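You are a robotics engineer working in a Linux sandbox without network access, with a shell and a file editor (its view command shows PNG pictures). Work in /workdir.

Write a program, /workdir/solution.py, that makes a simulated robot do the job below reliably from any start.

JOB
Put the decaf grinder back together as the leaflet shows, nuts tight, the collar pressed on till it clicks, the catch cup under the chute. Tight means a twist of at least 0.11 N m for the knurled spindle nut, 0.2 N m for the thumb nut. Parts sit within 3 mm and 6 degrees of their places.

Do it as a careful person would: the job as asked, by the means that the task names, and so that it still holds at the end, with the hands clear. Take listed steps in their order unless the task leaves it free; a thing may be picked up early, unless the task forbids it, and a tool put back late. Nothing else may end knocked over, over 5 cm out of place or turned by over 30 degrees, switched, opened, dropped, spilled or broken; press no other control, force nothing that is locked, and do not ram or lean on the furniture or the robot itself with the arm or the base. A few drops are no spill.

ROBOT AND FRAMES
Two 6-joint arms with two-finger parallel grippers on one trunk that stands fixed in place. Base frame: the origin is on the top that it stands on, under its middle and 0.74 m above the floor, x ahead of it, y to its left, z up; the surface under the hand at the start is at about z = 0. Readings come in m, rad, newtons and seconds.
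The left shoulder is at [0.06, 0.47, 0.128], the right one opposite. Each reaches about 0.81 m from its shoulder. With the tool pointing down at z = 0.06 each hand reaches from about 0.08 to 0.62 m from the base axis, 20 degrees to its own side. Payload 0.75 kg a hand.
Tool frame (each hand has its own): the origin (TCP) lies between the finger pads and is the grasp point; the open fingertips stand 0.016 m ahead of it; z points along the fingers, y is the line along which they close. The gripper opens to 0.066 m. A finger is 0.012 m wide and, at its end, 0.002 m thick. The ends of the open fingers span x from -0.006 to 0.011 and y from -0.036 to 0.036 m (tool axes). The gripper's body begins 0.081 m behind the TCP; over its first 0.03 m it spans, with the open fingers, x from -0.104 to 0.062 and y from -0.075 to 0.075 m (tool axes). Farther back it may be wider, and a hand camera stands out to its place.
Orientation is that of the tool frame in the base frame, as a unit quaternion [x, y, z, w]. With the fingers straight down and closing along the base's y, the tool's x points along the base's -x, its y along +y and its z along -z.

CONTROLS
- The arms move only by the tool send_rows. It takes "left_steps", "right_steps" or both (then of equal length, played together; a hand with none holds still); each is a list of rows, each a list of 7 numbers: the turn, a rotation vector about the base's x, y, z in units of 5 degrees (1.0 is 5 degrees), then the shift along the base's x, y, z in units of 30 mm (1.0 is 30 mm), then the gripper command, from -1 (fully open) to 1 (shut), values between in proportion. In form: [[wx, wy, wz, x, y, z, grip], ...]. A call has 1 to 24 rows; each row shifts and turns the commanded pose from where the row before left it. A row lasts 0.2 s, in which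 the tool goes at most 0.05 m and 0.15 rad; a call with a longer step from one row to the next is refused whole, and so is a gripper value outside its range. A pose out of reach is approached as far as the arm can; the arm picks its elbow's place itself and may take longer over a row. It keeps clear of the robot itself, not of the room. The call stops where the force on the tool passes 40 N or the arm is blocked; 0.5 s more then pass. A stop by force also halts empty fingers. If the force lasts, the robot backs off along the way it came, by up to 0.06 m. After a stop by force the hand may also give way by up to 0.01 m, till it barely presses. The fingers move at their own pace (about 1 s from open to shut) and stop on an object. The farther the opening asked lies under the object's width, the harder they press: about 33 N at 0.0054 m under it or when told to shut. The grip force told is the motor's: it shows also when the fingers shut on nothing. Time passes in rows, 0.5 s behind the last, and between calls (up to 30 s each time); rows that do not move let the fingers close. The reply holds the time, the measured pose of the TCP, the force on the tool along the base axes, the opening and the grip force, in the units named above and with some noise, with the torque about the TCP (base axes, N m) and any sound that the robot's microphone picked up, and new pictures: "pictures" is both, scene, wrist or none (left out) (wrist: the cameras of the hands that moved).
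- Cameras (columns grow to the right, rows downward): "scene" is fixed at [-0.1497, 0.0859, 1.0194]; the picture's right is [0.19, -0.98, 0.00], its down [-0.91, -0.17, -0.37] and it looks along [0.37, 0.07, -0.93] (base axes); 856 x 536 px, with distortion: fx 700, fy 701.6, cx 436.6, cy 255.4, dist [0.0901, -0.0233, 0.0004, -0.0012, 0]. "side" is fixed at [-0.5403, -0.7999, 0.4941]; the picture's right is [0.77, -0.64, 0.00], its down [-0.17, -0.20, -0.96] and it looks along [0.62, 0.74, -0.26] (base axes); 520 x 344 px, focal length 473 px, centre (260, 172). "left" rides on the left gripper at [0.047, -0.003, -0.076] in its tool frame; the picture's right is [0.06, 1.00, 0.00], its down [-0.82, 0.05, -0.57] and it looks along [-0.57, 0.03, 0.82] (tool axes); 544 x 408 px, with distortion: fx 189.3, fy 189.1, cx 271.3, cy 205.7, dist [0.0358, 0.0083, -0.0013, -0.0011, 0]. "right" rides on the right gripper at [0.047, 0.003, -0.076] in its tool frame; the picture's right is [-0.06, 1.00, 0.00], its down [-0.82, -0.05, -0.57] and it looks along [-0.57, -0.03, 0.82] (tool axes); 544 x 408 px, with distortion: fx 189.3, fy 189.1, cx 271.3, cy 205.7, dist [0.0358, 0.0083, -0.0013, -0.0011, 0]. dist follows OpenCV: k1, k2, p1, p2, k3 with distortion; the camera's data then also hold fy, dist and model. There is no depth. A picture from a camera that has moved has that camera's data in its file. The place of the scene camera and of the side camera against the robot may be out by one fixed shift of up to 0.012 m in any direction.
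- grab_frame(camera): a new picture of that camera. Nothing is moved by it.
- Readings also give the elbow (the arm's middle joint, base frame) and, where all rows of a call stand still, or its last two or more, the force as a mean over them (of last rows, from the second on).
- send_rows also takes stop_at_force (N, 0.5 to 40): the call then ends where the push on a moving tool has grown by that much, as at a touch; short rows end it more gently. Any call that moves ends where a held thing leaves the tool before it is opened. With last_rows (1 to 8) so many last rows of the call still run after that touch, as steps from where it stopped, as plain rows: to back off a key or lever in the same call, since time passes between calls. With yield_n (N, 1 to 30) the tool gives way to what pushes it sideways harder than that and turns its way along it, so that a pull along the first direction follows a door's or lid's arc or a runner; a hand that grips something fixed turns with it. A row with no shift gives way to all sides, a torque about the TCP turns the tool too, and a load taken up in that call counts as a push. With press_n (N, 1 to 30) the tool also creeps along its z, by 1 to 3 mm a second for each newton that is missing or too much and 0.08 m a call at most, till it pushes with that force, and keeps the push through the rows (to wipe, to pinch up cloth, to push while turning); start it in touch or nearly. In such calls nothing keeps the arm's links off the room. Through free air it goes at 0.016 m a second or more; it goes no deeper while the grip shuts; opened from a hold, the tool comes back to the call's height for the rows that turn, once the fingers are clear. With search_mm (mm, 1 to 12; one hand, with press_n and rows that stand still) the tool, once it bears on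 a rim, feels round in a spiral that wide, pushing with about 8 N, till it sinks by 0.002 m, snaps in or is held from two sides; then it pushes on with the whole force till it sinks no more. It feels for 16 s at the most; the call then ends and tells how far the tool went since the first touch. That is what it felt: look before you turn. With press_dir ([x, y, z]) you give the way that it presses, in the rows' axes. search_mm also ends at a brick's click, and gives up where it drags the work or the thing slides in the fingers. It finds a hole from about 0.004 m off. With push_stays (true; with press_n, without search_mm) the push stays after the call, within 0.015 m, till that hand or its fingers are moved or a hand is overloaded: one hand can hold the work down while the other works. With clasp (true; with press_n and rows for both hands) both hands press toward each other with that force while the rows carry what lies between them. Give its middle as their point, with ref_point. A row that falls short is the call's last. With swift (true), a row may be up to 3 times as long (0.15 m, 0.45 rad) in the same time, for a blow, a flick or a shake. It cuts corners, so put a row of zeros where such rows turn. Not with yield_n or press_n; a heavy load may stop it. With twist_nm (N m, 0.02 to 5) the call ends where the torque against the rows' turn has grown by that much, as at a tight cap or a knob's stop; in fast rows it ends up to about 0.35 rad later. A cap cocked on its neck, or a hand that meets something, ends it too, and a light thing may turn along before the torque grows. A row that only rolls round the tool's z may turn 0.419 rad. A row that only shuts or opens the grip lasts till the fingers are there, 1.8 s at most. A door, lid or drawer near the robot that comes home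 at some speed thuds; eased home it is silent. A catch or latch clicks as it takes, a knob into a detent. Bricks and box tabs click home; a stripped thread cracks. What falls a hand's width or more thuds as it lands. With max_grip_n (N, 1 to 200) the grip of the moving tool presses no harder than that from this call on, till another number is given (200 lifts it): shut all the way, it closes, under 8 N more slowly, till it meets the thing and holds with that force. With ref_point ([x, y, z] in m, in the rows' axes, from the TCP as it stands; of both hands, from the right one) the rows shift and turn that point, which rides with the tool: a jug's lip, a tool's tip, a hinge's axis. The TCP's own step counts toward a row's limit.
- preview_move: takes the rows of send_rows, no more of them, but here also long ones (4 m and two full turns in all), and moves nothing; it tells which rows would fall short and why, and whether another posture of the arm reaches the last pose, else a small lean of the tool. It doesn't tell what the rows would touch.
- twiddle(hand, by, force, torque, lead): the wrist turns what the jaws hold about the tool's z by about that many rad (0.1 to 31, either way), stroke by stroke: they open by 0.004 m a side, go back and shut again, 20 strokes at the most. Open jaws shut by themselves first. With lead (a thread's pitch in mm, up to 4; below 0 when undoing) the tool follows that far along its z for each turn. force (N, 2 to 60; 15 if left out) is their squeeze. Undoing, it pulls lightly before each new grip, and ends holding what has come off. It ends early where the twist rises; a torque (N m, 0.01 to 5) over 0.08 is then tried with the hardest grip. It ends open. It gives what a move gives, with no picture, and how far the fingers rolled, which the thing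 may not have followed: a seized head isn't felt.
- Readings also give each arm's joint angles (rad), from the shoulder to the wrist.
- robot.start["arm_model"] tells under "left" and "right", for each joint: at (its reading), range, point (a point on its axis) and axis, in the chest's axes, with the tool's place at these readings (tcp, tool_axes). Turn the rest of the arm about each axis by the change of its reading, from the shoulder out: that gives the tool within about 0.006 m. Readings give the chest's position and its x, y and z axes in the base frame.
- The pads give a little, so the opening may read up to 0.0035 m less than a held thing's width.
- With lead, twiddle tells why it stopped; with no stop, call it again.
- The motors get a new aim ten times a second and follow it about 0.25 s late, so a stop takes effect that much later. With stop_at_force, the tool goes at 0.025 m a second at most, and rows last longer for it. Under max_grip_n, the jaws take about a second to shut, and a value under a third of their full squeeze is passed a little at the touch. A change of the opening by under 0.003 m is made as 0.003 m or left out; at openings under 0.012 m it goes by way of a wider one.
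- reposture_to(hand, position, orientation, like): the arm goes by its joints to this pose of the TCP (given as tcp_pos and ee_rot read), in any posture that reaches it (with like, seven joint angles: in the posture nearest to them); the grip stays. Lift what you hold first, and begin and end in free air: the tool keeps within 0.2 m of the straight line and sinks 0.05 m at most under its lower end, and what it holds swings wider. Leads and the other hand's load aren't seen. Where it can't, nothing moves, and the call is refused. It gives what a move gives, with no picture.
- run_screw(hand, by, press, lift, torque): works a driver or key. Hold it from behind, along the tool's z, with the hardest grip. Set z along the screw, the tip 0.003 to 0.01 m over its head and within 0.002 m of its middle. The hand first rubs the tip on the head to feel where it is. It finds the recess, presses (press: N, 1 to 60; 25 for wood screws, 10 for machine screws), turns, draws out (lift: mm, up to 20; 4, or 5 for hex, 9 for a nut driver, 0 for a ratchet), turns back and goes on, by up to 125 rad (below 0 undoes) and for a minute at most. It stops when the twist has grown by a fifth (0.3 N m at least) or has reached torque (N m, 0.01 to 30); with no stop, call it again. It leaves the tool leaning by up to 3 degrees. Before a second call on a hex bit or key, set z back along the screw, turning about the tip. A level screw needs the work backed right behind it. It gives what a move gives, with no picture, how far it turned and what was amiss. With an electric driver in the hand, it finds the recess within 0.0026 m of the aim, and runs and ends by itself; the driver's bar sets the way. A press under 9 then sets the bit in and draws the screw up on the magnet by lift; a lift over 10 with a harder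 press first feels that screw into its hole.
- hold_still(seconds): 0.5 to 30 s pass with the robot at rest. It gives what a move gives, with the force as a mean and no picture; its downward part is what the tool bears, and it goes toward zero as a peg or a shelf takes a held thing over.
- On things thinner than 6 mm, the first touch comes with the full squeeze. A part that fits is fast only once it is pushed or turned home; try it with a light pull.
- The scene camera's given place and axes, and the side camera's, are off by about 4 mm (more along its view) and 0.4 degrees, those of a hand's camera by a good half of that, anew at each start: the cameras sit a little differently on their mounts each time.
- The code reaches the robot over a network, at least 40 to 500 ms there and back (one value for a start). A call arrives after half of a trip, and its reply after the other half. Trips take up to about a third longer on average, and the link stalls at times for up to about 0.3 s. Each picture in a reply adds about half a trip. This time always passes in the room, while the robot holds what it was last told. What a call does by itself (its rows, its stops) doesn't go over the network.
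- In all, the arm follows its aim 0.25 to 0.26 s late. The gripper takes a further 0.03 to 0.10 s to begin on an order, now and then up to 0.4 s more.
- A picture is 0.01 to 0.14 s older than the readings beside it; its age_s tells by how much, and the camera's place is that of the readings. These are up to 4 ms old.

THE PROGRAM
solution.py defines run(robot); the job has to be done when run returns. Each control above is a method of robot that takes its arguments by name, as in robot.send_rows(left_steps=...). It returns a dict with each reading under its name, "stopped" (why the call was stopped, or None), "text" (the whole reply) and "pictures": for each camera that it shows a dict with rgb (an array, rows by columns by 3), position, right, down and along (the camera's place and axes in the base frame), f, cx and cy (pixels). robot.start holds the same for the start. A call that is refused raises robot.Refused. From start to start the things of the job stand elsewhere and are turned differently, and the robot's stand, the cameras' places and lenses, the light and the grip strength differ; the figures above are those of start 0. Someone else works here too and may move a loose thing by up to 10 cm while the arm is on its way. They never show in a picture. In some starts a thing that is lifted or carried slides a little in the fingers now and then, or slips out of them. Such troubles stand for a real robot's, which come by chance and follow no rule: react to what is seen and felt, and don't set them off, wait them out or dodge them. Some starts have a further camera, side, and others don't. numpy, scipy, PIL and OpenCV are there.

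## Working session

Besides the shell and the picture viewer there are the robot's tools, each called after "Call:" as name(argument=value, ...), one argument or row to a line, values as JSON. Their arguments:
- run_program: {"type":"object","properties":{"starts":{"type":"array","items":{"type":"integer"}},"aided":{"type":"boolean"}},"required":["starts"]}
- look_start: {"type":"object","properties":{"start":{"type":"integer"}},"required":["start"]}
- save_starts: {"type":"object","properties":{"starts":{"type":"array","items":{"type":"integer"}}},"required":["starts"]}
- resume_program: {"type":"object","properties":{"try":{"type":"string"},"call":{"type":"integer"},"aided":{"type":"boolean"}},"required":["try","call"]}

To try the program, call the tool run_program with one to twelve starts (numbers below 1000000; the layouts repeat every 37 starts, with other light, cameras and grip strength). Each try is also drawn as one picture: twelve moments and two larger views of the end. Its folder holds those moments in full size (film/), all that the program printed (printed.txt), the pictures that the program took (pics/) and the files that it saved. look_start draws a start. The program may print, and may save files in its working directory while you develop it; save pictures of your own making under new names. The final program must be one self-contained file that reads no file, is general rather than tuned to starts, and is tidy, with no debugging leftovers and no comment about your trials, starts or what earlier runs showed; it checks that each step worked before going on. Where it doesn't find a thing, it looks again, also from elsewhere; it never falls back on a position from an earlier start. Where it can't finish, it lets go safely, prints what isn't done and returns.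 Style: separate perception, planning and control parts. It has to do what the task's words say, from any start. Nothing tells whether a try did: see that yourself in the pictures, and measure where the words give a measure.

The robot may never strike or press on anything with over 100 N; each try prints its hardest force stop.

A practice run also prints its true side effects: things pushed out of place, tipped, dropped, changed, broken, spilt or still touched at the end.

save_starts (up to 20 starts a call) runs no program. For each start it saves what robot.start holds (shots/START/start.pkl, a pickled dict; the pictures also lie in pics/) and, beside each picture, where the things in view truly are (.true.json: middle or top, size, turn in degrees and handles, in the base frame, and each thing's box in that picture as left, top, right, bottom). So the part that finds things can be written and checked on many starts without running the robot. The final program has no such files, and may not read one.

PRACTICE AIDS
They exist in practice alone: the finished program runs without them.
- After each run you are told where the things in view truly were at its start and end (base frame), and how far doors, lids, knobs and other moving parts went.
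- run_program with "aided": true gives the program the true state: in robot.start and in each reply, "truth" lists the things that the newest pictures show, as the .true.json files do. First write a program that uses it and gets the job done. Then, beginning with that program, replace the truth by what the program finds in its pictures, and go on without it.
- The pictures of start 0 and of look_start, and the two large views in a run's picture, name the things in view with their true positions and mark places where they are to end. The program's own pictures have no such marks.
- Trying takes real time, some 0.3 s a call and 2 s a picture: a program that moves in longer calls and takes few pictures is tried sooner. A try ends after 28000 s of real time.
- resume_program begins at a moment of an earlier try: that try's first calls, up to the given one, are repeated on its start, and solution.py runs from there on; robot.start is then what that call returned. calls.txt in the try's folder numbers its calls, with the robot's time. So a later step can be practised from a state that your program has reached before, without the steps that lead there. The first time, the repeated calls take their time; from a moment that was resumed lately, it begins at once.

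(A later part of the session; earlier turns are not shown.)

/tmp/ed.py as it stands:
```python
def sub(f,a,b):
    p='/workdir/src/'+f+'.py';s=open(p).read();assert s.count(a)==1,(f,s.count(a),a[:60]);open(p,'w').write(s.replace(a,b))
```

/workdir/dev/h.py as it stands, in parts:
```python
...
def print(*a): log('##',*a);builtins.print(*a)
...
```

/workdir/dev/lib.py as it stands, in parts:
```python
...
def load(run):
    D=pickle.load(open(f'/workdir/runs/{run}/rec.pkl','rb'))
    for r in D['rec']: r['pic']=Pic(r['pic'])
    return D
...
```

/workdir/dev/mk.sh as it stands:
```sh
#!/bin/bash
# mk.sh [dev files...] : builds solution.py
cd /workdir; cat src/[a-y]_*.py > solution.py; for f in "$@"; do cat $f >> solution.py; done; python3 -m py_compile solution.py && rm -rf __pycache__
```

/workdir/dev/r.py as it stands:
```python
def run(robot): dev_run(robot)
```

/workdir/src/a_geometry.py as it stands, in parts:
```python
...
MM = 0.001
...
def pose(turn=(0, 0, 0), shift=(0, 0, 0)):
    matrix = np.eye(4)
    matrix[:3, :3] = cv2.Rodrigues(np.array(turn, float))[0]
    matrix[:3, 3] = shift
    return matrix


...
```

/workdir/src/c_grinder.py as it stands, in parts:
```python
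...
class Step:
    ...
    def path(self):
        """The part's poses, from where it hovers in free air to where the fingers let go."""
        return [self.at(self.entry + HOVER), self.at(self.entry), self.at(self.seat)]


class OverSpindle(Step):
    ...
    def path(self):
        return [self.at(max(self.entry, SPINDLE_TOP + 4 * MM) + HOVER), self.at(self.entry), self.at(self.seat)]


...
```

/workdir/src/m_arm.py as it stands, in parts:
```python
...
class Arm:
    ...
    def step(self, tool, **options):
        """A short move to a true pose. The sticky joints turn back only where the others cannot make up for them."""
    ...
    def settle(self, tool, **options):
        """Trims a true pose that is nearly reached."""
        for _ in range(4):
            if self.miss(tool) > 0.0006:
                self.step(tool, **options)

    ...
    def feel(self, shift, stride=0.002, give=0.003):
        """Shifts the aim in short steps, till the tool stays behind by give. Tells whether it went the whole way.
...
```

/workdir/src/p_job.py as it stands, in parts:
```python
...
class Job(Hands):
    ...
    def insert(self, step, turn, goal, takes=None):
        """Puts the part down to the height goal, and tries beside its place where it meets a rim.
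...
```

```bash
cd /workdir; cat > /tmp/e1.py <<'EOF'
import sys; sys.path.insert(0,'/tmp')
from ed import sub
sub('p_job','''        """Takes an arm along a free route to a pose. It backs off from what it meets, and does not go that way again."""''','''        """Takes an arm along a free route to a pose. From what it meets, it backs off and gives the move up."""''')
sub('p_job','''        """Brings a part that hangs this high between its rails gently up to its stop, and lets it down."""
        arm.feel(step.TO_STOP * self.bench.motor.pose()[:3, 1], stride=0.001, give=0.002)
''','''        """Brings a part that hangs this high between its rails gently up to its stop, eases it off and lets it down."""
        start, inward = arm.tool, self.bench.motor.pose()[:3, 1]
        arm.feel(step.TO_STOP * inward, stride=0.001, give=0.002)
        advance = (arm.tool - start)[:3, 3] @ inward
        arm.settle(pose(shift=max(advance - step.PLAY, 0.0) * inward) @ start, learn=False)
''')
sub('c_grinder','''    RUN, TO_STOP = 0.027, 3 * MM''','''    RUN, TO_STOP, PLAY = 0.027, 4 * MM, 1.2 * MM''')
EOF
python3 /tmp/e1.py; awk 'length>120 {print FILENAME": "FNR}' src/*.py; dev/mk.sh dev/h.py dev/r.py; cat dev/starts.txt | head -5
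```

```text
[626109, 622129, 389835, 355414, 530109, 683614, 269087, 607496, 298536, 323096, 103550, 247996, 2504, 491671, 399043, 272642, 244281, 140317, 387692, 414862, 478942, 462268, 131280, 344646, 737637, 724787, 582137, 637482, 515836, 513298, 333070, 400304, 545787, 51623, 152276, 84137, 489527]
[32, 11, 3, 29, 10, 2, 23, 30, 20, 12, 24, 22, 25, 15, 35, 26, 7, 13, 6, 18, 14, 27, 4, 28, 5, 31, 16, 9, 19, 34, 33, 1, 0, 8, 21, 36, 17]
```

Call:
run_program(
  starts=[44,47,73,53],
  aided=true,
)

```text
start 44: the program ran to its end; ended at 2076 s after 1163 calls; force stops 0; side effects: none; picture: runs/049_start44/film.png
truly, at the start (base frame, m): grinder motor middle [0.414, 0.125, 0.078], turned 89.0 degrees; brass bearing middle [0.414, 0.447, 0.004], turned -179.0 degrees; sweeper middle [0.264, 0.463, 0.005], turned -148.0 degrees; cone burr middle [0.371, 0.333, 0.01], turned 141.0 degrees; red bush middle [0.058, 0.192, 0.005], turned 15.0 degrees; burr housing middle [0.149, 0.095, 0.017], turned -21.0 degrees; ring burr middle [0.532, -0.049, 0.014], turned -58.0 degrees; bean hopper middle [0.351, -0.266, 0.038], turned 80.0 degrees; knobbed lid middle [0.502, -0.143, 0.014], turned 3.0 degrees; catch cup middle [0.4, -0.152, 0.029], turned -64.0 degrees; knurled spindle nut middle [0.229, 0.559, 0.006], turned 93.0 degrees; thumb nut middle [0.2, 0.01, 0.007], turned 84.0 degrees; thumb nut middle [0.218, -0.085, 0.007], turned -90.0 degrees; grind collar middle [0.302, -0.112, 0.015], turned 1.0 degrees; grinder leaflet middle [0.63, 0.261, 0.133], turned -90.0 degrees; tap handle middle [0.335, -0.48, 0.07], turned 90.0 degrees
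truly, at the end (base frame, m): grinder motor middle [0.412, 0.126, 0.078], turned 90.0 degrees; brass bearing middle [0.381, 0.126, 0.104], turned 135.0 degrees; sweeper middle [0.381, 0.126, 0.112], turned 135.0 degrees; cone burr middle [0.381, 0.126, 0.127], turned 127.0 degrees; red bush middle [0.381, 0.126, 0.141], turned 61.0 degrees; burr housing middle [0.381, 0.127, 0.117], turned 89.0 degrees; ring burr middle [0.381, 0.126, 0.128], turned 32.0 degrees; bean hopper middle [0.381, 0.126, 0.183], turned 155.0 degrees; knobbed lid middle [0.381, 0.126, 0.227], turned 63.0 degrees; catch cup middle [0.47, 0.126, 0.041], turned -63.0 degrees; thumb nut middle [0.38, 0.06, 0.115], turned -136.0 degrees; thumb nut middle [0.381, 0.192, 0.115], turned 64.0 degrees; grind collar middle [0.381, 0.127, 0.141], turned 31.0 degrees; tap handle middle [0.275, -0.48, 0.07], turned 90.0 degrees; tap handle middle [0.335, -0.48, 0.07], turned 90.0 degrees; tap handle middle [0.395, -0.48, 0.07], turned 90.0 degrees
Trying again: the burr housing is not where it was seen.
Trying again: a part has slipped out of the left hand.
Trying again: a part has slipped out of the left hand.
fitted 13
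calls 1163 real 2518s

start 47: the program ran to its end; ended at 1364 s after 929 calls; force stops 0; side effects: none; picture: runs/049_start47/film.png
truly, at the start (base frame, m): grinder motor middle [0.386, 0.152, 0.078], turned 95.0 degrees; brass bearing middle [0.235, 0.521, 0.004], turned -61.0 degrees; sweeper middle [0.235, 0.237, 0.005], turned 87.0 degrees; cone burr middle [0.163, 0.287, 0.01], turned 77.0 degrees; red bush middle [0.222, 0.379, 0.005], turned -157.0 degrees; burr housing middle [0.442, 0.443, 0.017], turned -98.0 degrees; ring burr middle [0.329, -0.054, 0.014], turned -129.0 degrees; bean hopper middle [0.611, -0.004, 0.038], turned -142.0 degrees; knobbed lid middle [0.189, 0.144, 0.014], turned -167.0 degrees; catch cup middle [0.226, -0.18, 0.029], turned -172.0 degrees; knurled spindle nut middle [0.145, 0.222, 0.006], turned 37.0 degrees; thumb nut middle [0.361, 0.351, 0.007], turned -177.0 degrees; thumb nut middle [0.076, -0.033, 0.007], turned 131.0 degrees; grind collar middle [0.436, -0.159, 0.015], turned -157.0 degrees; grinder leaflet middle [0.614, 0.273, 0.133], turned -89.0 degrees; tap handle middle [0.275, -0.43, 0.07], turned 90.0 degrees
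truly, at the end (base frame, m): grinder motor middle [0.384, 0.151, 0.078], turned 94.0 degrees; brass bearing middle [0.354, 0.149, 0.104], turned -126.0 degrees; sweeper middle [0.354, 0.149, 0.112], turned 51.0 degrees; cone burr middle [0.353, 0.149, 0.127], turned 88.0 degrees; red bush middle [0.354, 0.149, 0.141], turned -19.0 degrees; burr housing middle [0.354, 0.149, 0.117], turned -86.0 degrees; ring burr middle [0.353, 0.148, 0.128], turned -111.0 degrees; bean hopper middle [0.355, 0.149, 0.183], turned 26.0 degrees; knobbed lid middle [0.355, 0.149, 0.227], turned -130.0 degrees; catch cup middle [0.439, 0.154, 0.041], turned -22.0 degrees; knurled spindle nut middle [0.353, 0.149, 0.153], turned 93.0 degrees; thumb nut middle [0.358, 0.083, 0.115], turned -99.0 degrees; thumb nut middle [0.349, 0.215, 0.115], turned 144.0 degrees; grind collar middle [0.354, 0.149, 0.141], turned -93.0 degrees; tap handle middle [0.275, -0.43, 0.07], turned 90.0 degrees; tap handle middle [0.335, -0.43, 0.07], turned 90.0 degrees
Trying again: a part has slipped out of the left hand.
fitted 13
calls 929 real 1681s

start 73: the program ran to its end; ended at 1600 s after 1084 calls; force stops 0; side effects: none; picture: runs/049_start73/film.png
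truly, at the start (base frame, m): grinder motor middle [0.39, 0.095, 0.078], turned 85.0 degrees; brass bearing middle [0.368, 0.294, 0.004], turned 81.0 degrees; sweeper middle [0.204, 0.076, 0.005], turned -52.0 degrees; cone burr middle [0.384, 0.359, 0.01], turned 92.0 degrees; red bush middle [0.106, 0.235, 0.005], turned -94.0 degrees; burr housing middle [0.306, 0.525, 0.017], turned 175.0 degrees; ring burr middle [0.23, 0.245, 0.014], turned -42.0 degrees; bean hopper middle [0.454, -0.085, 0.038], turned -13.0 degrees; knobbed lid middle [0.213, -0.257, 0.014], turned 163.0 degrees; catch cup middle [0.573, -0.083, 0.029], turned -25.0 degrees; knurled spindle nut middle [0.474, 0.428, 0.006], turned 180.0 degrees; thumb nut middle [0.334, 0.241, 0.007], turned 23.0 degrees; thumb nut middle [0.398, -0.209, 0.007], turned -140.0 degrees; grind collar middle [0.155, -0.131, 0.015], turned -34.0 degrees; grinder leaflet middle [0.623, 0.257, 0.133], turned -89.0 degrees; tap handle middle [0.335, -0.48, 0.07], turned 90.0 degrees
truly, at the end (base frame, m): grinder motor middle [0.388, 0.096, 0.078], turned 85.0 degrees; sweeper middle [0.357, 0.099, 0.112], turned 41.0 degrees; cone burr middle [0.357, 0.099, 0.127], turned 69.0 degrees; burr housing middle [0.356, 0.099, 0.117], turned -95.0 degrees; ring burr middle [0.356, 0.099, 0.128], turned -31.0 degrees; bean hopper middle [0.357, 0.099, 0.183], turned 42.0 degrees; knobbed lid middle [0.357, 0.1, 0.227], turned -158.0 degrees; catch cup middle [0.443, 0.092, 0.041], turned 141.0 degrees; thumb nut middle [0.351, 0.033, 0.115], turned -173.0 degrees; thumb nut middle [0.362, 0.165, 0.115], turned 69.0 degrees; grind collar middle [0.356, 0.099, 0.141], turned -9.0 degrees; tap handle middle [0.275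, -0.48, 0.07], turned 90.0 degrees; tap handle middle [0.335, -0.48, 0.07], turned 90.0 degrees; tap handle middle [0.395, -0.48, 0.07], turned 90.0 degrees; tap lever middle [0.275, -0.54, 0.037], turned -90.0 degrees; drying rack middle [0.335, -0.51, 0.019], turned -90.0 degrees
Trying again: the burr housing is not where it was seen.
Trying again: a part has slipped out of the left hand.
Trying again: a part has slipped out of the left hand.
fitted 13
calls 1084 real 1800s

start 53: the program ran to its end; ended at 1241 s after 815 calls; force stops 0; side effects: none; picture: runs/049_start53/film.png
truly, at the start (base frame, m): grinder motor middle [0.202, 0.055, 0.078], turned -88.0 degrees; brass bearing middle [0.314, 0.293, 0.004], turned 11.0 degrees; sweeper middle [0.372, 0.24, 0.005], turned 145.0 degrees; cone burr middle [0.307, 0.232, 0.01], turned -105.0 degrees; red bush middle [0.254, 0.309, 0.005], turned 78.0 degrees; burr housing middle [0.368, 0.098, 0.017], turned 91.0 degrees; ring burr middle [0.475, 0.023, 0.014], turned -16.0 degrees; bean hopper middle [0.636, 0.021, 0.038], turned -139.0 degrees; knobbed lid middle [0.533, -0.117, 0.014], turned -14.0 degrees; catch cup middle [0.325, -0.197, 0.029], turned 2.0 degrees; knurled spindle nut middle [0.262, 0.436, 0.006], turned -151.0 degrees; thumb nut middle [0.434, 0.147, 0.007], turned 109.0 degrees; thumb nut middle [0.201, -0.137, 0.007], turned 18.0 degrees; grind collar middle [0.107, -0.122, 0.015], turned -14.0 degrees; grinder leaflet middle [0.606, 0.305, 0.133], turned -93.0 degrees; tap handle middle [0.335, -0.48, 0.07], turned 90.0 degrees
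truly, at the end (base frame, m): grinder motor middle [0.202, 0.055, 0.078], turned -88.0 degrees; red bush middle [0.234, 0.057, 0.141], turned 50.0 degrees; burr housing middle [0.233, 0.057, 0.117], turned 92.0 degrees; ring burr middle [0.234, 0.057, 0.128], turned -44.0 degrees; bean hopper middle [0.233, 0.056, 0.183], turned 41.0 degrees; knobbed lid middle [0.233, 0.057, 0.227], turned -15.0 degrees; catch cup middle [0.147, 0.053, 0.041], turned 121.0 degrees; knurled spindle nut middle [0.233, 0.056, 0.153], turned -174.0 degrees; thumb nut middle [0.231, 0.122, 0.115], turned -131.0 degrees; thumb nut middle [0.235, -0.009, 0.115], turned -176.0 degrees; grind collar middle [0.233, 0.057, 0.141], turned 19.0 degrees; tap handle middle [0.275, -0.48, 0.07], turned 90.0 degrees; tap handle middle [0.335, -0.48, 0.07], turned 90.0 degrees; tap handle middle [0.395, -0.48, 0.07], turned 90.0 degrees; tap lever middle [0.275, -0.54, 0.037], turned -90.0 degrees; drying rack middle [0.335, -0.51, 0.019], turned -90.0 degrees
Trying again: a part has slipped out of the right hand.
fitted 13
calls 815 real 1458s
```

```bash
cd /workdir; for s in 44 47 73 53; do echo "== $s"; grep -A60 "== catch cup" runs/049_start$s/log.txt | cut -c1-230 | grep -v preview | tail -14; done
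```

```text
== 44
  1066 load q 0.88 1.00 px 1.5 [ 1.  4.  6. -1. -3. -2.] 0.0504  
  1066 motor q 0.77 share 0.18 moved [12.7  1.7 -0.1 -0.4]
  1073 load q 0.88 1.00 px 1.5 [-1.  5.  8. -1. -3. -2.] 0.0504  
  1073 motor q 0.84 share 0.13 moved [0. 0. 0. 0.]
  1076 load q 0.71 0.83 px 1.5 [ 2.  2.  4. -1. -3. -2.] 0.0504  
  1076 motor q 0.88 share 0.36 moved [3.9 0.3 0.4 0.8]
  1078 load q 0.79 0.79 px 1.2 [-8.  4.  4. -1. -3. -2.] 0.0504  
  1078 motor q 0.85 share 0.30 moved [-8.1  0.2 -1.2  1. ]
  1092 inspect views 1 left [0.82 0.75] says local [  1.44 -56.59] TRUE [0.471, 0.125] local [  1. -58.] z [0.012, 0.07] tilt 0 yaw -62.0 (age 0)
  1114 inspect views 1 left [0.82 0.75] says local [  1.42 -56.38] TRUE [0.47, 0.125] local [  1. -57.] z [0.012, 0.07] tilt 0 yaw -61.0 (age 0)
  1143 inspect views 1 left [0.85 0.73] says local [ -0.63 -56.83] TRUE [0.471, 0.123] local [ -1. -58.] z [0.012, 0.07] tilt 0 yaw -65.0 (age 0)
  1162 fitted TRUE [0.47, 0.126] local [  0. -58.] z [0.012, 0.07] tilt 0 yaw -63.0 (age 0)
## fitted 13
## calls 1163 real 2518s
== 47
  858 plan left cost 5.7 yaw -1.57 tilt -0.3 lift 0.012 skew -1.831 None  at [139.59  42.02 259.96] [[0.145, 0.043, 0.029]]
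  870 load q 0.67 0.74 px 2.1 [  77.   25. -135.   -1.    3.    1.] 0.0508  TRUE [0.47, 0.165] local [  8.  -86.8] z [0.116, 0.174] tilt 0 yaw -20.0 (age 0)
  870 motor q 0.68 share 0.50 moved [-50.   -3.8   3.2   0.2]
  872 load q 0.61 0.77 px 2.1 [ 69.  14. -93.  -0.   2.   1.] 0.0508  TRUE [0.466, 0.157] local [  0.3 -82.2] z [0.033, 0.092] tilt 1 yaw -22.0 (age 0)
  872 motor q 0.86 share 0.16 moved [11.4  0.3 -1.1  0.1]
  876 load q 0.62 0.67 px 2.1 [ 47.  14. -77.  -1.   1.   1.] 0.0508  TRUE [0.468, 0.158] local [  1.1 -84.3] z [0.015, 0.074] tilt 1 yaw -20.0 (age 0)
  876 motor q 0.79 share 0.18 moved [-1.6 -0.4  0.  -0. ]
  879 load q 0.75 0.74 px 2.4 [ 54.   6. -59.  -0.   1.   1.] 0.0508  TRUE [0.44, 0.155] local [  0.1 -56.1] z [0.015, 0.073] tilt 0 yaw -22.0 (age 0)
  879 motor q 0.96 share 0.11 moved [0. 0. 0. 0.]
  900 inspect views 1 left [0.82 0.79] says local [ -0.52 -55.94] TRUE [0.441, 0.154] local [ -1.  -57.1] z [0.012, 0.07] tilt 0 yaw -21.0 (age 0)
  928 inspect views 1 left [0.84 0.77] says local [ -0.42 -53.02] TRUE [0.439, 0.154] local [ -0.8 -55.1] z [0.012, 0.07] tilt 0 yaw -22.0 (age 0)
  928 fitted TRUE [0.439, 0.154] local [ -0.8 -55.1] z [0.012, 0.07] tilt 0 yaw -22.0 (age 0)
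## fitted 13
## calls 929 real 1681s
== 73
  1055 load q 0.98 0.98 px 1.2 [-1. -8. 12.  0.  0. -1.] 0.05  
  1055 motor q 0.61 share 0.27 moved [-54.7  -5.9   2.5   0.6]
  1057 load q 0.98 0.98 px 1.1 [ 2. -3.  3.  0.  1. -1.] 0.05  
  1057 motor q 0.64 share 0.15 moved [37.9  5.  -4.1 -0.8]
  1067 load q 1.00 1.00 px 1.2 [ 1. -3.  3.  0.  1. -1.] 0.05  
  1067 motor q 0.69 share 0.19 moved [16.9  0.   2.6 -0.5]
  1070 load q 0.84 0.72 px 1.7 [-17.  -6.  15.  -1.  -3.   0.] 0.05  
  1070 motor q 0.76 share 0.36 moved [ 5.2 -0.2  1.5 -0.6]
  1072 load q 0.82 0.82 px 1.3 [ 1. -4.  5.  0.  1. -1.] 0.05  
  1072 motor q 0.70 share 0.38 moved [ 1.3  0.1  0.  -0.4]
  1083 inspect views 1 left [0.87 0.71] says local [  0.49 -54.32] TRUE [0.443, 0.092] local [  0.8 -55.1] z [0.012, 0.07] tilt 0 yaw 141.0 (age 0)
  1083 fitted TRUE [0.443, 0.092] local [  0.8 -55.1] z [0.012, 0.07] tilt 0 yaw 141.0 (age 0)
## fitted 13
## calls 1084 real 1800s
== 53
  784 load q 0.93 0.93 px 1.2 [ 7. -5.  4. -0.  0.  1.] 0.0506  
  784 motor q 0.81 share 0.29 moved [ 3.1 -0.8 -0.5 -0.4]
  786 load q 0.83 0.79 px 0.5 [  1.  61. 129.  -3.  -0.   1.] 0.0506  
  786 motor q 0.98 share 0.18 moved [-1.2 -0.9 -0.   0.2]
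  789 load q 0.82 0.88 px 1.0 [-12.  14.   5.  -1.  -1.   1.] 0.0506  
  789 motor q 0.95 share 0.17 moved [ 0.2 -0.2  0.1  0. ]
  792 load q 0.63 0.74 px 0.6 [-36.  63.  58.  -3.  -2.   1.] 0.0506  
  792 motor q 0.92 share 0.12 moved [0. 0. 0. 0.]
  794 load q 0.65 0.72 px 0.7 [-33.  66.  67.  -3.  -2.   1.] 0.0506  
  794 motor q 0.88 share 0.12 moved [0. 0. 0. 0.]
  814 inspect views 1 left [0.84 0.77] says local [  1.11 -53.41] TRUE [0.147, 0.053] local [  0.1 -55. ] z [0.012, 0.07] tilt 0 yaw 121.0 (age 0)
  814 fitted TRUE [0.147, 0.053] local [  0.1 -55. ] z [0.012, 0.07] tilt 0 yaw 121.0 (age 0)
## fitted 13
## calls 815 real 1458s
```

```bash
cd /workdir; grep -A60 "== catch cup" runs/049_start44/log.txt | cut -c1-230 | grep -v preview | head -24; cat > /tmp/tr.py <<'EOF'
import pickle,sys,numpy as np
np.set_printoptions(precision=1,suppress=True,linewidth=200)
R=pickle.load(open(f'/workdir/runs/{sys.argv[1]}/rec.pkl','rb'))
a,b=int(sys.argv[2]),int(sys.argv[3])
for n,k,kw,r in R['trace']:
    if a<=n<=b and 'left_tcp_pos' in r:
        rows=kw.get('left_steps') or []
        s=np.sum(rows,axis=0)[3:6]*30 if rows else ''
        print(n,k[:9],len(rows),s,np.array(r['left_tcp_pos'])*1000,np.array(r['left_wrist_force']),r['left_opening'],r.get('stopped') or '',r.get('lag',{}).get('by',''))
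EOF
python3 /tmp/tr.py 049_start44 1072 1116; ls runs/049_start44/pics | tail -12
```

```text
== catch cup call 1023 real 1864s
  1027 plan right cost 24.2 yaw 0.79 tilt 0.0 lift 0.0 skew 0.785 [ 0.22 -0.03]  at [ 402.02 -148.31   -0.  ] [[0.4, -0.152, 0.029]]
  1038 load q 0.73 0.73 px 1.0 [ 4. -5. -0.  1. -0. -1.] 0.0506  
  1050 plan left cost 23.1 yaw -1.31 tilt 0.5 lift 0.012 skew -1.83 None  at [214.83 -37.51 520.55] [[0.213, -0.038, 0.029]]
  1064 load q 0.92 0.96 px 1.5 [ 2.  9. 17. -1. -3. -2.] 0.0504  
  1064 motor q 0.65 share 0.22 moved [ 2.8  0.7 -0.5  0.2]
  1066 load q 0.88 1.00 px 1.5 [ 1.  4.  6. -1. -3. -2.] 0.0504  
  1066 motor q 0.77 share 0.18 moved [12.7  1.7 -0.1 -0.4]
  1073 load q 0.88 1.00 px 1.5 [-1.  5.  8. -1. -3. -2.] 0.0504  
  1073 motor q 0.84 share 0.13 moved [0. 0. 0. 0.]
  1076 load q 0.71 0.83 px 1.5 [ 2.  2.  4. -1. -3. -2.] 0.0504  
  1076 motor q 0.88 share 0.36 moved [3.9 0.3 0.4 0.8]
  1078 load q 0.79 0.79 px 1.2 [-8.  4.  4. -1. -3. -2.] 0.0504  
  1078 motor q 0.85 share 0.30 moved [-8.1  0.2 -1.2  1. ]
  1092 inspect views 1 left [0.82 0.75] says local [  1.44 -56.59] TRUE [0.471, 0.125] local [  1. -58.] z [0.012, 0.07] tilt 0 yaw -62.0 (age 0)
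  1114 inspect views 1 left [0.82 0.75] says local [  1.42 -56.38] TRUE [0.47, 0.125] local [  1. -57.] z [0.012, 0.07] tilt 0 yaw -61.0 (age 0)
  1143 inspect views 1 left [0.85 0.73] says local [ -0.63 -56.83] TRUE [0.471, 0.123] local [ -1. -58.] z [0.012, 0.07] tilt 0 yaw -65.0 (age 0)
  1162 fitted TRUE [0.47, 0.126] local [  0. -58.] z [0.012, 0.07] tilt 0 yaw -63.0 (age 0)
## fitted 13
## calls 1163 real 2518s
1072 send_rows 2 [-2.   1.1 -4.9] [496.1 125.5  75. ] [-0.8  1.   2. ] 0.0504  step
1074 send_rows 7 [-21.8  -0.   22.9] [473.1 125.8  75.3] [15.2 -8.8 -1.9] 0.0504  travel
1075 send_rows 3 [-5.   0.1 -0.4] [471.  126.5  75.9] [19.8 -9.5 -2.2] 0.0504  step
1077 send_rows 3 [-0.9  0.3  0.9] [470.7 127.6  76.6] [15.2 -7.4 -3.9] 0.0504  step
1079 send_rows 1 [ 0.2 -0.5 -0. ] [470.4 127.7  77.1] [17.6 -8.9 -6.3] 0.0504  
1080 send_rows 1 [-1.   0.  -0.1] [470.4 127.7  77.1] [ 22.5 -12.   -3.3] 0.0504  
1081 send_rows 1 [-1.   0.  -0.1] [470.5 127.8  77.1] [20.3 -8.7 -3.3] 0.0504  
1082 send_rows 1 [ -1.4   0.8 -24.8] [471.2 127.5  75.3] [14.7 -3.8  7.6] 0.0504  
1083 send_rows 1 [-0.   0.  -0.9] [471.2 127.6  75. ] [11.3 -4.2  5.8] 0.0504  
1084 send_rows 1 [-0.   0.  -0.9] [471.2 127.6  75. ] [14.  -3.8  7.7] 0.0504  
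1085 send_rows 1 [-0.   0.  -0.9] [471.2 127.6  74.9] [14.6 -3.6  8.6] 0.0504  
1086 send_rows 1 [-0.   0.  -0.9] [471.2 127.6  74.9] [13.4 -3.8  9.9] 0.0504  
1087 reposture 0  [471.3 127.6  74.9] [-0.4  0.8 -2.4] 0.0504  
1088 send_rows 1 [0. 0. 0.] [474.1 128.7  76. ] [ 1.7 -0.9 -2.1] 0.0569  
1089 send_rows 7 [10.9 21.3 52. ] [480.8 147.1 112.8] [ 0.1 -0.1 -6.9] 0.0573  travel
1090 send_rows 12 [-20.8  24.8  97.5] [467.7 170.  219.1] [15.9 -9.3  5.2] 0.0573  travel
1093 send_rows 15 [  17.2  -25.5 -127.2] [480.8 147.7 111. ] [ 2.5 -1.   4.9] 0.0573  travel
1094 send_rows 7 [ -9.2 -18.6 -32.6] [473.  129.9  78.9] [ 6.3 -1.9  6. ] 0.0571  travel
1095 send_rows 2 [-1.6 -2.  -4. ] [473.5 129.6  78. ] [-0.1  3.1  5.8] 0.0569  step
1096 send_rows 3 [-1.9 -0.4 -1.1] [473.5 129.6  77.7] [-4.   4.1  6.6] 0.0567  step
1097 send_rows 2 [-0.9 -1.  -0.8] [473.5 129.6  77.6] [ 9.7 -0.5  9.5] 0.0567  step
1098 send_rows 2 [-0.8 -0.9 -0.7] [473.5 129.6  77.5] [7.2 1.6 8.2] 0.0565  step
1099 send_rows 1 [0. 0. 0.] [470.6 127.7  75.3] [-7.7  6.5  2.4] 0.05  
1100 send_rows 3 [-3.5 -2.6  1. ] [470.5 127.6  75.3] [2.5 3.7 5. ] 0.05  step
1101 send_rows 2 [-0.2  0.1 -0. ] [470.5 127.6  75.3] [2.3 3.4 4.8] 0.05  step
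1102 send_rows 2 [0. 0. 0.] [470.5 127.6  75.3] [2.8 2.9 5. ] 0.05  step
1103 send_rows 2 [-0.2  0.1  0. ] [470.5 127.6  75.3] [2.7 3.2 5.4] 0.05  step
1104 send_rows 1 [ 1.7 -1.4 23.9] [470.5 127.7  75.6] [21.9 -8.6 -2.9] 0.05  
1105 send_rows 1 [-1.   0.  -0.1] [470.5 127.8  75.6] [23.6 -9.   0.1] 0.05  
1106 send_rows 1 [-1.   0.  -0.1] [470.5 127.9  75.6] [24.2 -8.8 -1.7] 0.05  
1107 send_rows 1 [ -1.6   1.  -24.8] [470.6 128.2  75.5] [7.3 0.5 5.6] 0.05  
1108 send_rows 1 [-0.   0.  -0.9] [470.5 128.2  75.4] [2.9 4.7 5. ] 0.05  
1109 reposture 0  [470.3 128.1  75.3] [-6.6  5.4 -2.8] 0.05  
1110 send_rows 1 [0. 0. 0.] [474.  128.3  75.9] [ 9.1 -3.9  1.6] 0.0565  
1111 send_rows 7 [11.8 20.6 51.5] [477.8 142.9 109.1] [ 0.2 -0.4 -7.1] 0.0569  travel
1112 send_rows 20 [-15.   24.2  77.3] [465.1 168.1 216. ] [ 1.8 -0.5  4.3] 0.0569  travel
1115 send_rows 21 [  12.7  -25.6 -106.8] [478.1 142.7 109.1] [1.8 0.1 5.9] 0.0569  travel
1116 send_rows 7 [ -6.9 -13.3 -29.9] [472.3 130.7  80.1] [ 4.6 -0.8  5.6] 0.0567  travel
935_left.json
935_left.png
944_left.json
944_left.png
946_left.json
946_left.png
959_left.json
959_left.png
962_left.json
962_left.png
976_left.json
976_left.png
```

```bash
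cd /workdir; sed -n 1,200p src/c_grinder.py
```

```text
# ======================================================================================================================
# Model of the grinder
# ======================================================================================================================

def rim(radius, z, centre=(0.0, 0.0)):
    """Points and tangents of a level circle; a negative radius gives the edge of a hole."""
    points = circle(abs(radius), z, int(np.clip(abs(radius) / (0.35 * MM), 16, 56)), centre)
    tangents = np.cross([0, 0, 1], points - [*centre, z]) / radius
    return points, tangents


def line(start, end, count):
    start, end = np.array(start, float), np.array(end, float)
    points = start + ((np.arange(count) + 0.5) / count)[:, None] * (end - start)
    return points, np.tile((end - start) / np.linalg.norm(end - start), (count, 1))


def strip(start, end, width, count):
    """Both long edges of a level strip."""
    start, end = np.array(start, float), np.array(end, float)
    across = np.cross(end - start, [0, 0, 1]) * width / 2 / np.linalg.norm(end - start)
    return joined([line(start + across, end + across, count), line(end - across, start - across, count)])


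def joined(edges):
    return tuple(np.concatenate(column) for column in zip(*edges))


def chosen(edges, keep):
    return edges[0][keep], edges[1][keep]


def box_outline(low, high, rounding, eye, axes):
    """Those edges of a rounded box, along the given axes, that stand against the background for this eye."""
    low, high = np.array(low) + rounding, np.array(high) - rounding
    edges = [(np.zeros((0, 3)), np.zeros((0, 3)))]
    for axis, first, second in product(axes, (-1, 1), (-1, 1)):
        across, signs = [(axis + 1) % 3, (axis + 2) % 3], np.array([first, second])
        start = low.copy()
        start[across] = np.where(signs > 0, high[across], low[across])
        toward = (eye - start)[across] * signs
        options = wrapped(heading(toward) + np.array([-1, 1]) * np.arccos(min(1, rounding / np.hypot(*toward))))
        angle = options[np.abs(options - np.pi / 4).argmin()]
        if 0.1 < angle < np.pi / 2 - 0.1:
            outward = np.zeros(3)
            outward[across] = signs * [np.cos(angle), np.sin(angle)]
            ends = [start + rounding * outward, start + rounding * outward + np.eye(3)[axis] * (high - low)[axis]]
            order = 1 if np.cross(ends[1] - ends[0], eye - start) @ outward > 0 else -1
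            edges.append(line(*ends[::order], max(4, int((high - low)[axis] / (8 * MM)))))
    return joined(edges)


class Motor:
    """The motor in its own frame: the origin lies under the middle of the plate, and the chute points along -y."""
    plate = np.array([[-94.8, -90.6, 0.0], [94.8, 90.6, 13.4]]) * MM
    body = np.array([[-87.4, -18.5, 0.0], [87.4, 85.6, 100.0]]) * MM
    plate_rounding, body_rounding = 6.6 * MM, 8.9 * MM
    spindle = np.array([0.0, 31.0, 154.1]) * MM
    stud = np.array([66.0, 31.0, 119.3]) * MM
    spindle_tip, stud_tip = 3.2 * MM, 3.1 * MM
    rail_end = np.array([29.4, -73.0, 19.0]) * MM
    rail_width = 3.65 * MM
    cup_stop = -24.0 * MM
    tint = (-0.35, -0.36, -0.41)
    chute = np.array([[-8.0, -50.0, 77.0], [8.0, -18.0, 100.0]]) * MM
    blocks = [Solid(corners(*body), 2 * MM), Solid(corners(*chute), 2 * MM)]

    def __init__(self):
        self.bare_posts = [self.spindle, self.stud, self.stud * [-1, 1, 1]]
        self.fitted, self.covers = [], {}
        self.solids = [Solid(corners(*box)) for box in (self.plate, self.body, self.chute)]
        self.solids += [cylinder(4 * MM, post[2] + MM).moved(upright(*post[:2])) for post in self.bare_posts]
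        self.solids.append(Solid(corners(self.rail_end * [-1.07, 1, 0], self.rail_end * [1.07, 0, 1])))

    def cover(self, step, height):
        """Notes that a step's part stands on the motor, with its foot at a height."""
        self.bare_posts = [post for post in self.bare_posts
                           if gap(post, step.place) > 0.01 or post[2] > height + step.kind.height + 0.01]
        self.covers[step] = [solid.moved(step.at(height)) for solid in step.kind.solids]

    def edges(self, eye):
        """The motor's own edges and those of the parts that sit firmly on it, as far as no part hides them."""
        edges = {None: self._own_edges(eye)}
        for step in self.fitted:
            if step.kind in FIRM_KINDS:
                foot = step.at(step.seat)[:3, 3]
                points, tangents = step.kind.edges(eye - foot)
                edges[step] = points + foot, tangents
        for owner, (step, solids) in product(list(edges), self.covers.items()):
            for solid in solids if step is not owner else []:
                edges[owner] = chosen(edges[owner], ~solid.hides(eye, edges[owner][0]))
        return joined(edges.values())

    def _own_edges(self, eye):
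        rails = [strip(end, [end[0], self.cup_stop - 3 * MM, end[2]], self.rail_width, 8)
                 for end in (self.rail_end, self.rail_end * [-1, 1, 1])]
        low = joined([box_outline(*self.plate, self.plate_rounding, eye, (0, 1)), *rails])
        edges = [chosen(low, ~np.any([block.hides(eye, low[0]) for block in self.blocks], axis=0))]
        body = box_outline(*self.body, self.body_rounding, eye, (0, 1, 2))
        behind = body[0] + (body[0] - eye) * ((body[0][:, 2] - self.plate[1, 2]) / (eye[2] - body[0][:, 2]))[:, None]
        edges.append(chosen(body, (np.abs(behind[:, :2]) > self.plate[1, :2] + 4 * MM).any(axis=1)))
        for post in self.bare_posts:
            tip = rim(self.stud_tip if post[0] else self.spindle_tip, post[2], post[:2])
            toward = (eye - post) / np.linalg.norm(eye - post)
            edges.append(chosen(tip, (tip[0] - post) @ toward < 0.06 * self.stud_tip))
        return joined(edges)


class Leaflet:
    """The leaflet stands like a tent. The origin lies under the middle of its face's foot, and y points behind it."""
    width, height, lean, depth = 0.42, 0.265, 0.152, 0.193
    tint = (0.45, -0.27, -0.37)
    profile = ((0, 0), (lean, height), (depth, 0))
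    solid = Solid([[x, *corner] for x, corner in product((-width / 2, width / 2), profile)])


class Fingers:
    """The edges of both fingers that the hand's own camera sees against the room."""

    def __init__(self, opening):
        tip, heel, front, back = FINGER[:4]
        one = joined([line(tip + 0.03 * (front - tip), tip + 0.7 * (front - tip), 16),
                      line(heel + 0.15 * (tip - heel), heel + 0.85 * (tip - heel), 6),
                      line(heel + 0.8 * (back - heel), heel + 0.03 * (back - heel), 16)])
        self.outline = joined([(carry(frame, one[0]), one[1] @ frame[:3, :3] * frame[1, 1])
                               for frame in finger_poses(opening)])

    def edges(self, _eye):
        return self.outline


class Kind:
    """A kind of loose part, standing upright on its own origin. Lengths are given in millimetres.

    rims: the radius and height of each edge that shows from above, the top's outer edge first.
    grip: its width where it is held, and the height of the fingertips then.
    tint: the colour of its top, as Overhead measures it.
    """
    period, angle = None, 0.0

    def __init__(self, name, radius, height, rims, grip, tint):
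        self.part, self.name, self.radius, self.height = self, name, radius * MM, height * MM
        self.rims = np.array(rims) * MM
        self.width, self.tip = np.array(grip) * MM
        self.tint = tint
        self.outline = joined([rim(*each) for each in self.rims] + self.details())
        self.crown = cylinder(self.rims[0, 0], self.rims[0, 1], margin=0.5 * MM)
        self.solids = [cylinder(self.radius, self.height)]

    @property
    def corners(self):
        return np.concatenate([solid.points for solid in self.solids])

    def details(self):
        return []

    def pinch_height(self, fingertips):
        return (fingertips + self.height) / 2

    def edges(self, eye):
        points = self.outline[0]
        return chosen(self.outline, (points[:, 2] > self.rims[0, 1] - MM) | ~self.crown.hides(eye, points))


class Tube(Kind):
    """A short tube with rounded rims, which are sharp only where they stand against the background."""

    def edges(self, eye):
        (outer, top), (hole, _) = self.rims
        head, foot, mouth, outlet = rim(outer, top), rim(outer, 0.0), rim(hole, top), rim(hole, MM)
        facing = head[0][:, :2] @ eye[:2] / outer - outer
        at_top = outlet[0] + (eye - outlet[0]) * (top - MM) / (eye[2] - MM)
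        return joined([chosen(head, facing < 0), chosen(foot, facing > 0), mouth,
                       chosen(outlet, np.hypot(*at_top[:, :2].T) < -hole - 0.8 * MM)])


class Housing(Kind):
    period = np.pi
    ear = np.array([66.0, 12.0, 8.0]) * MM

    def __init__(self, *sizes):
        super().__init__(*sizes)
        reach, radius, height = self.ear
        self.solids.append(Solid(corners((-reach - radius, -radius, 0), (reach + radius, radius, height))))

    def details(self):
        reach, radius, height = self.ear
        edges = []
        for x in (-reach, reach):
            eye = rim(radius, height, (x, 0))
            edges += [rim(-4.25 * MM, height, (x, 0)), chosen(eye, np.abs(eye[0][:, 0]) > reach - 0.7 * radius)]
        return edges


class Sweeper(Kind):
    period = np.pi / 2

    def details(self):
```

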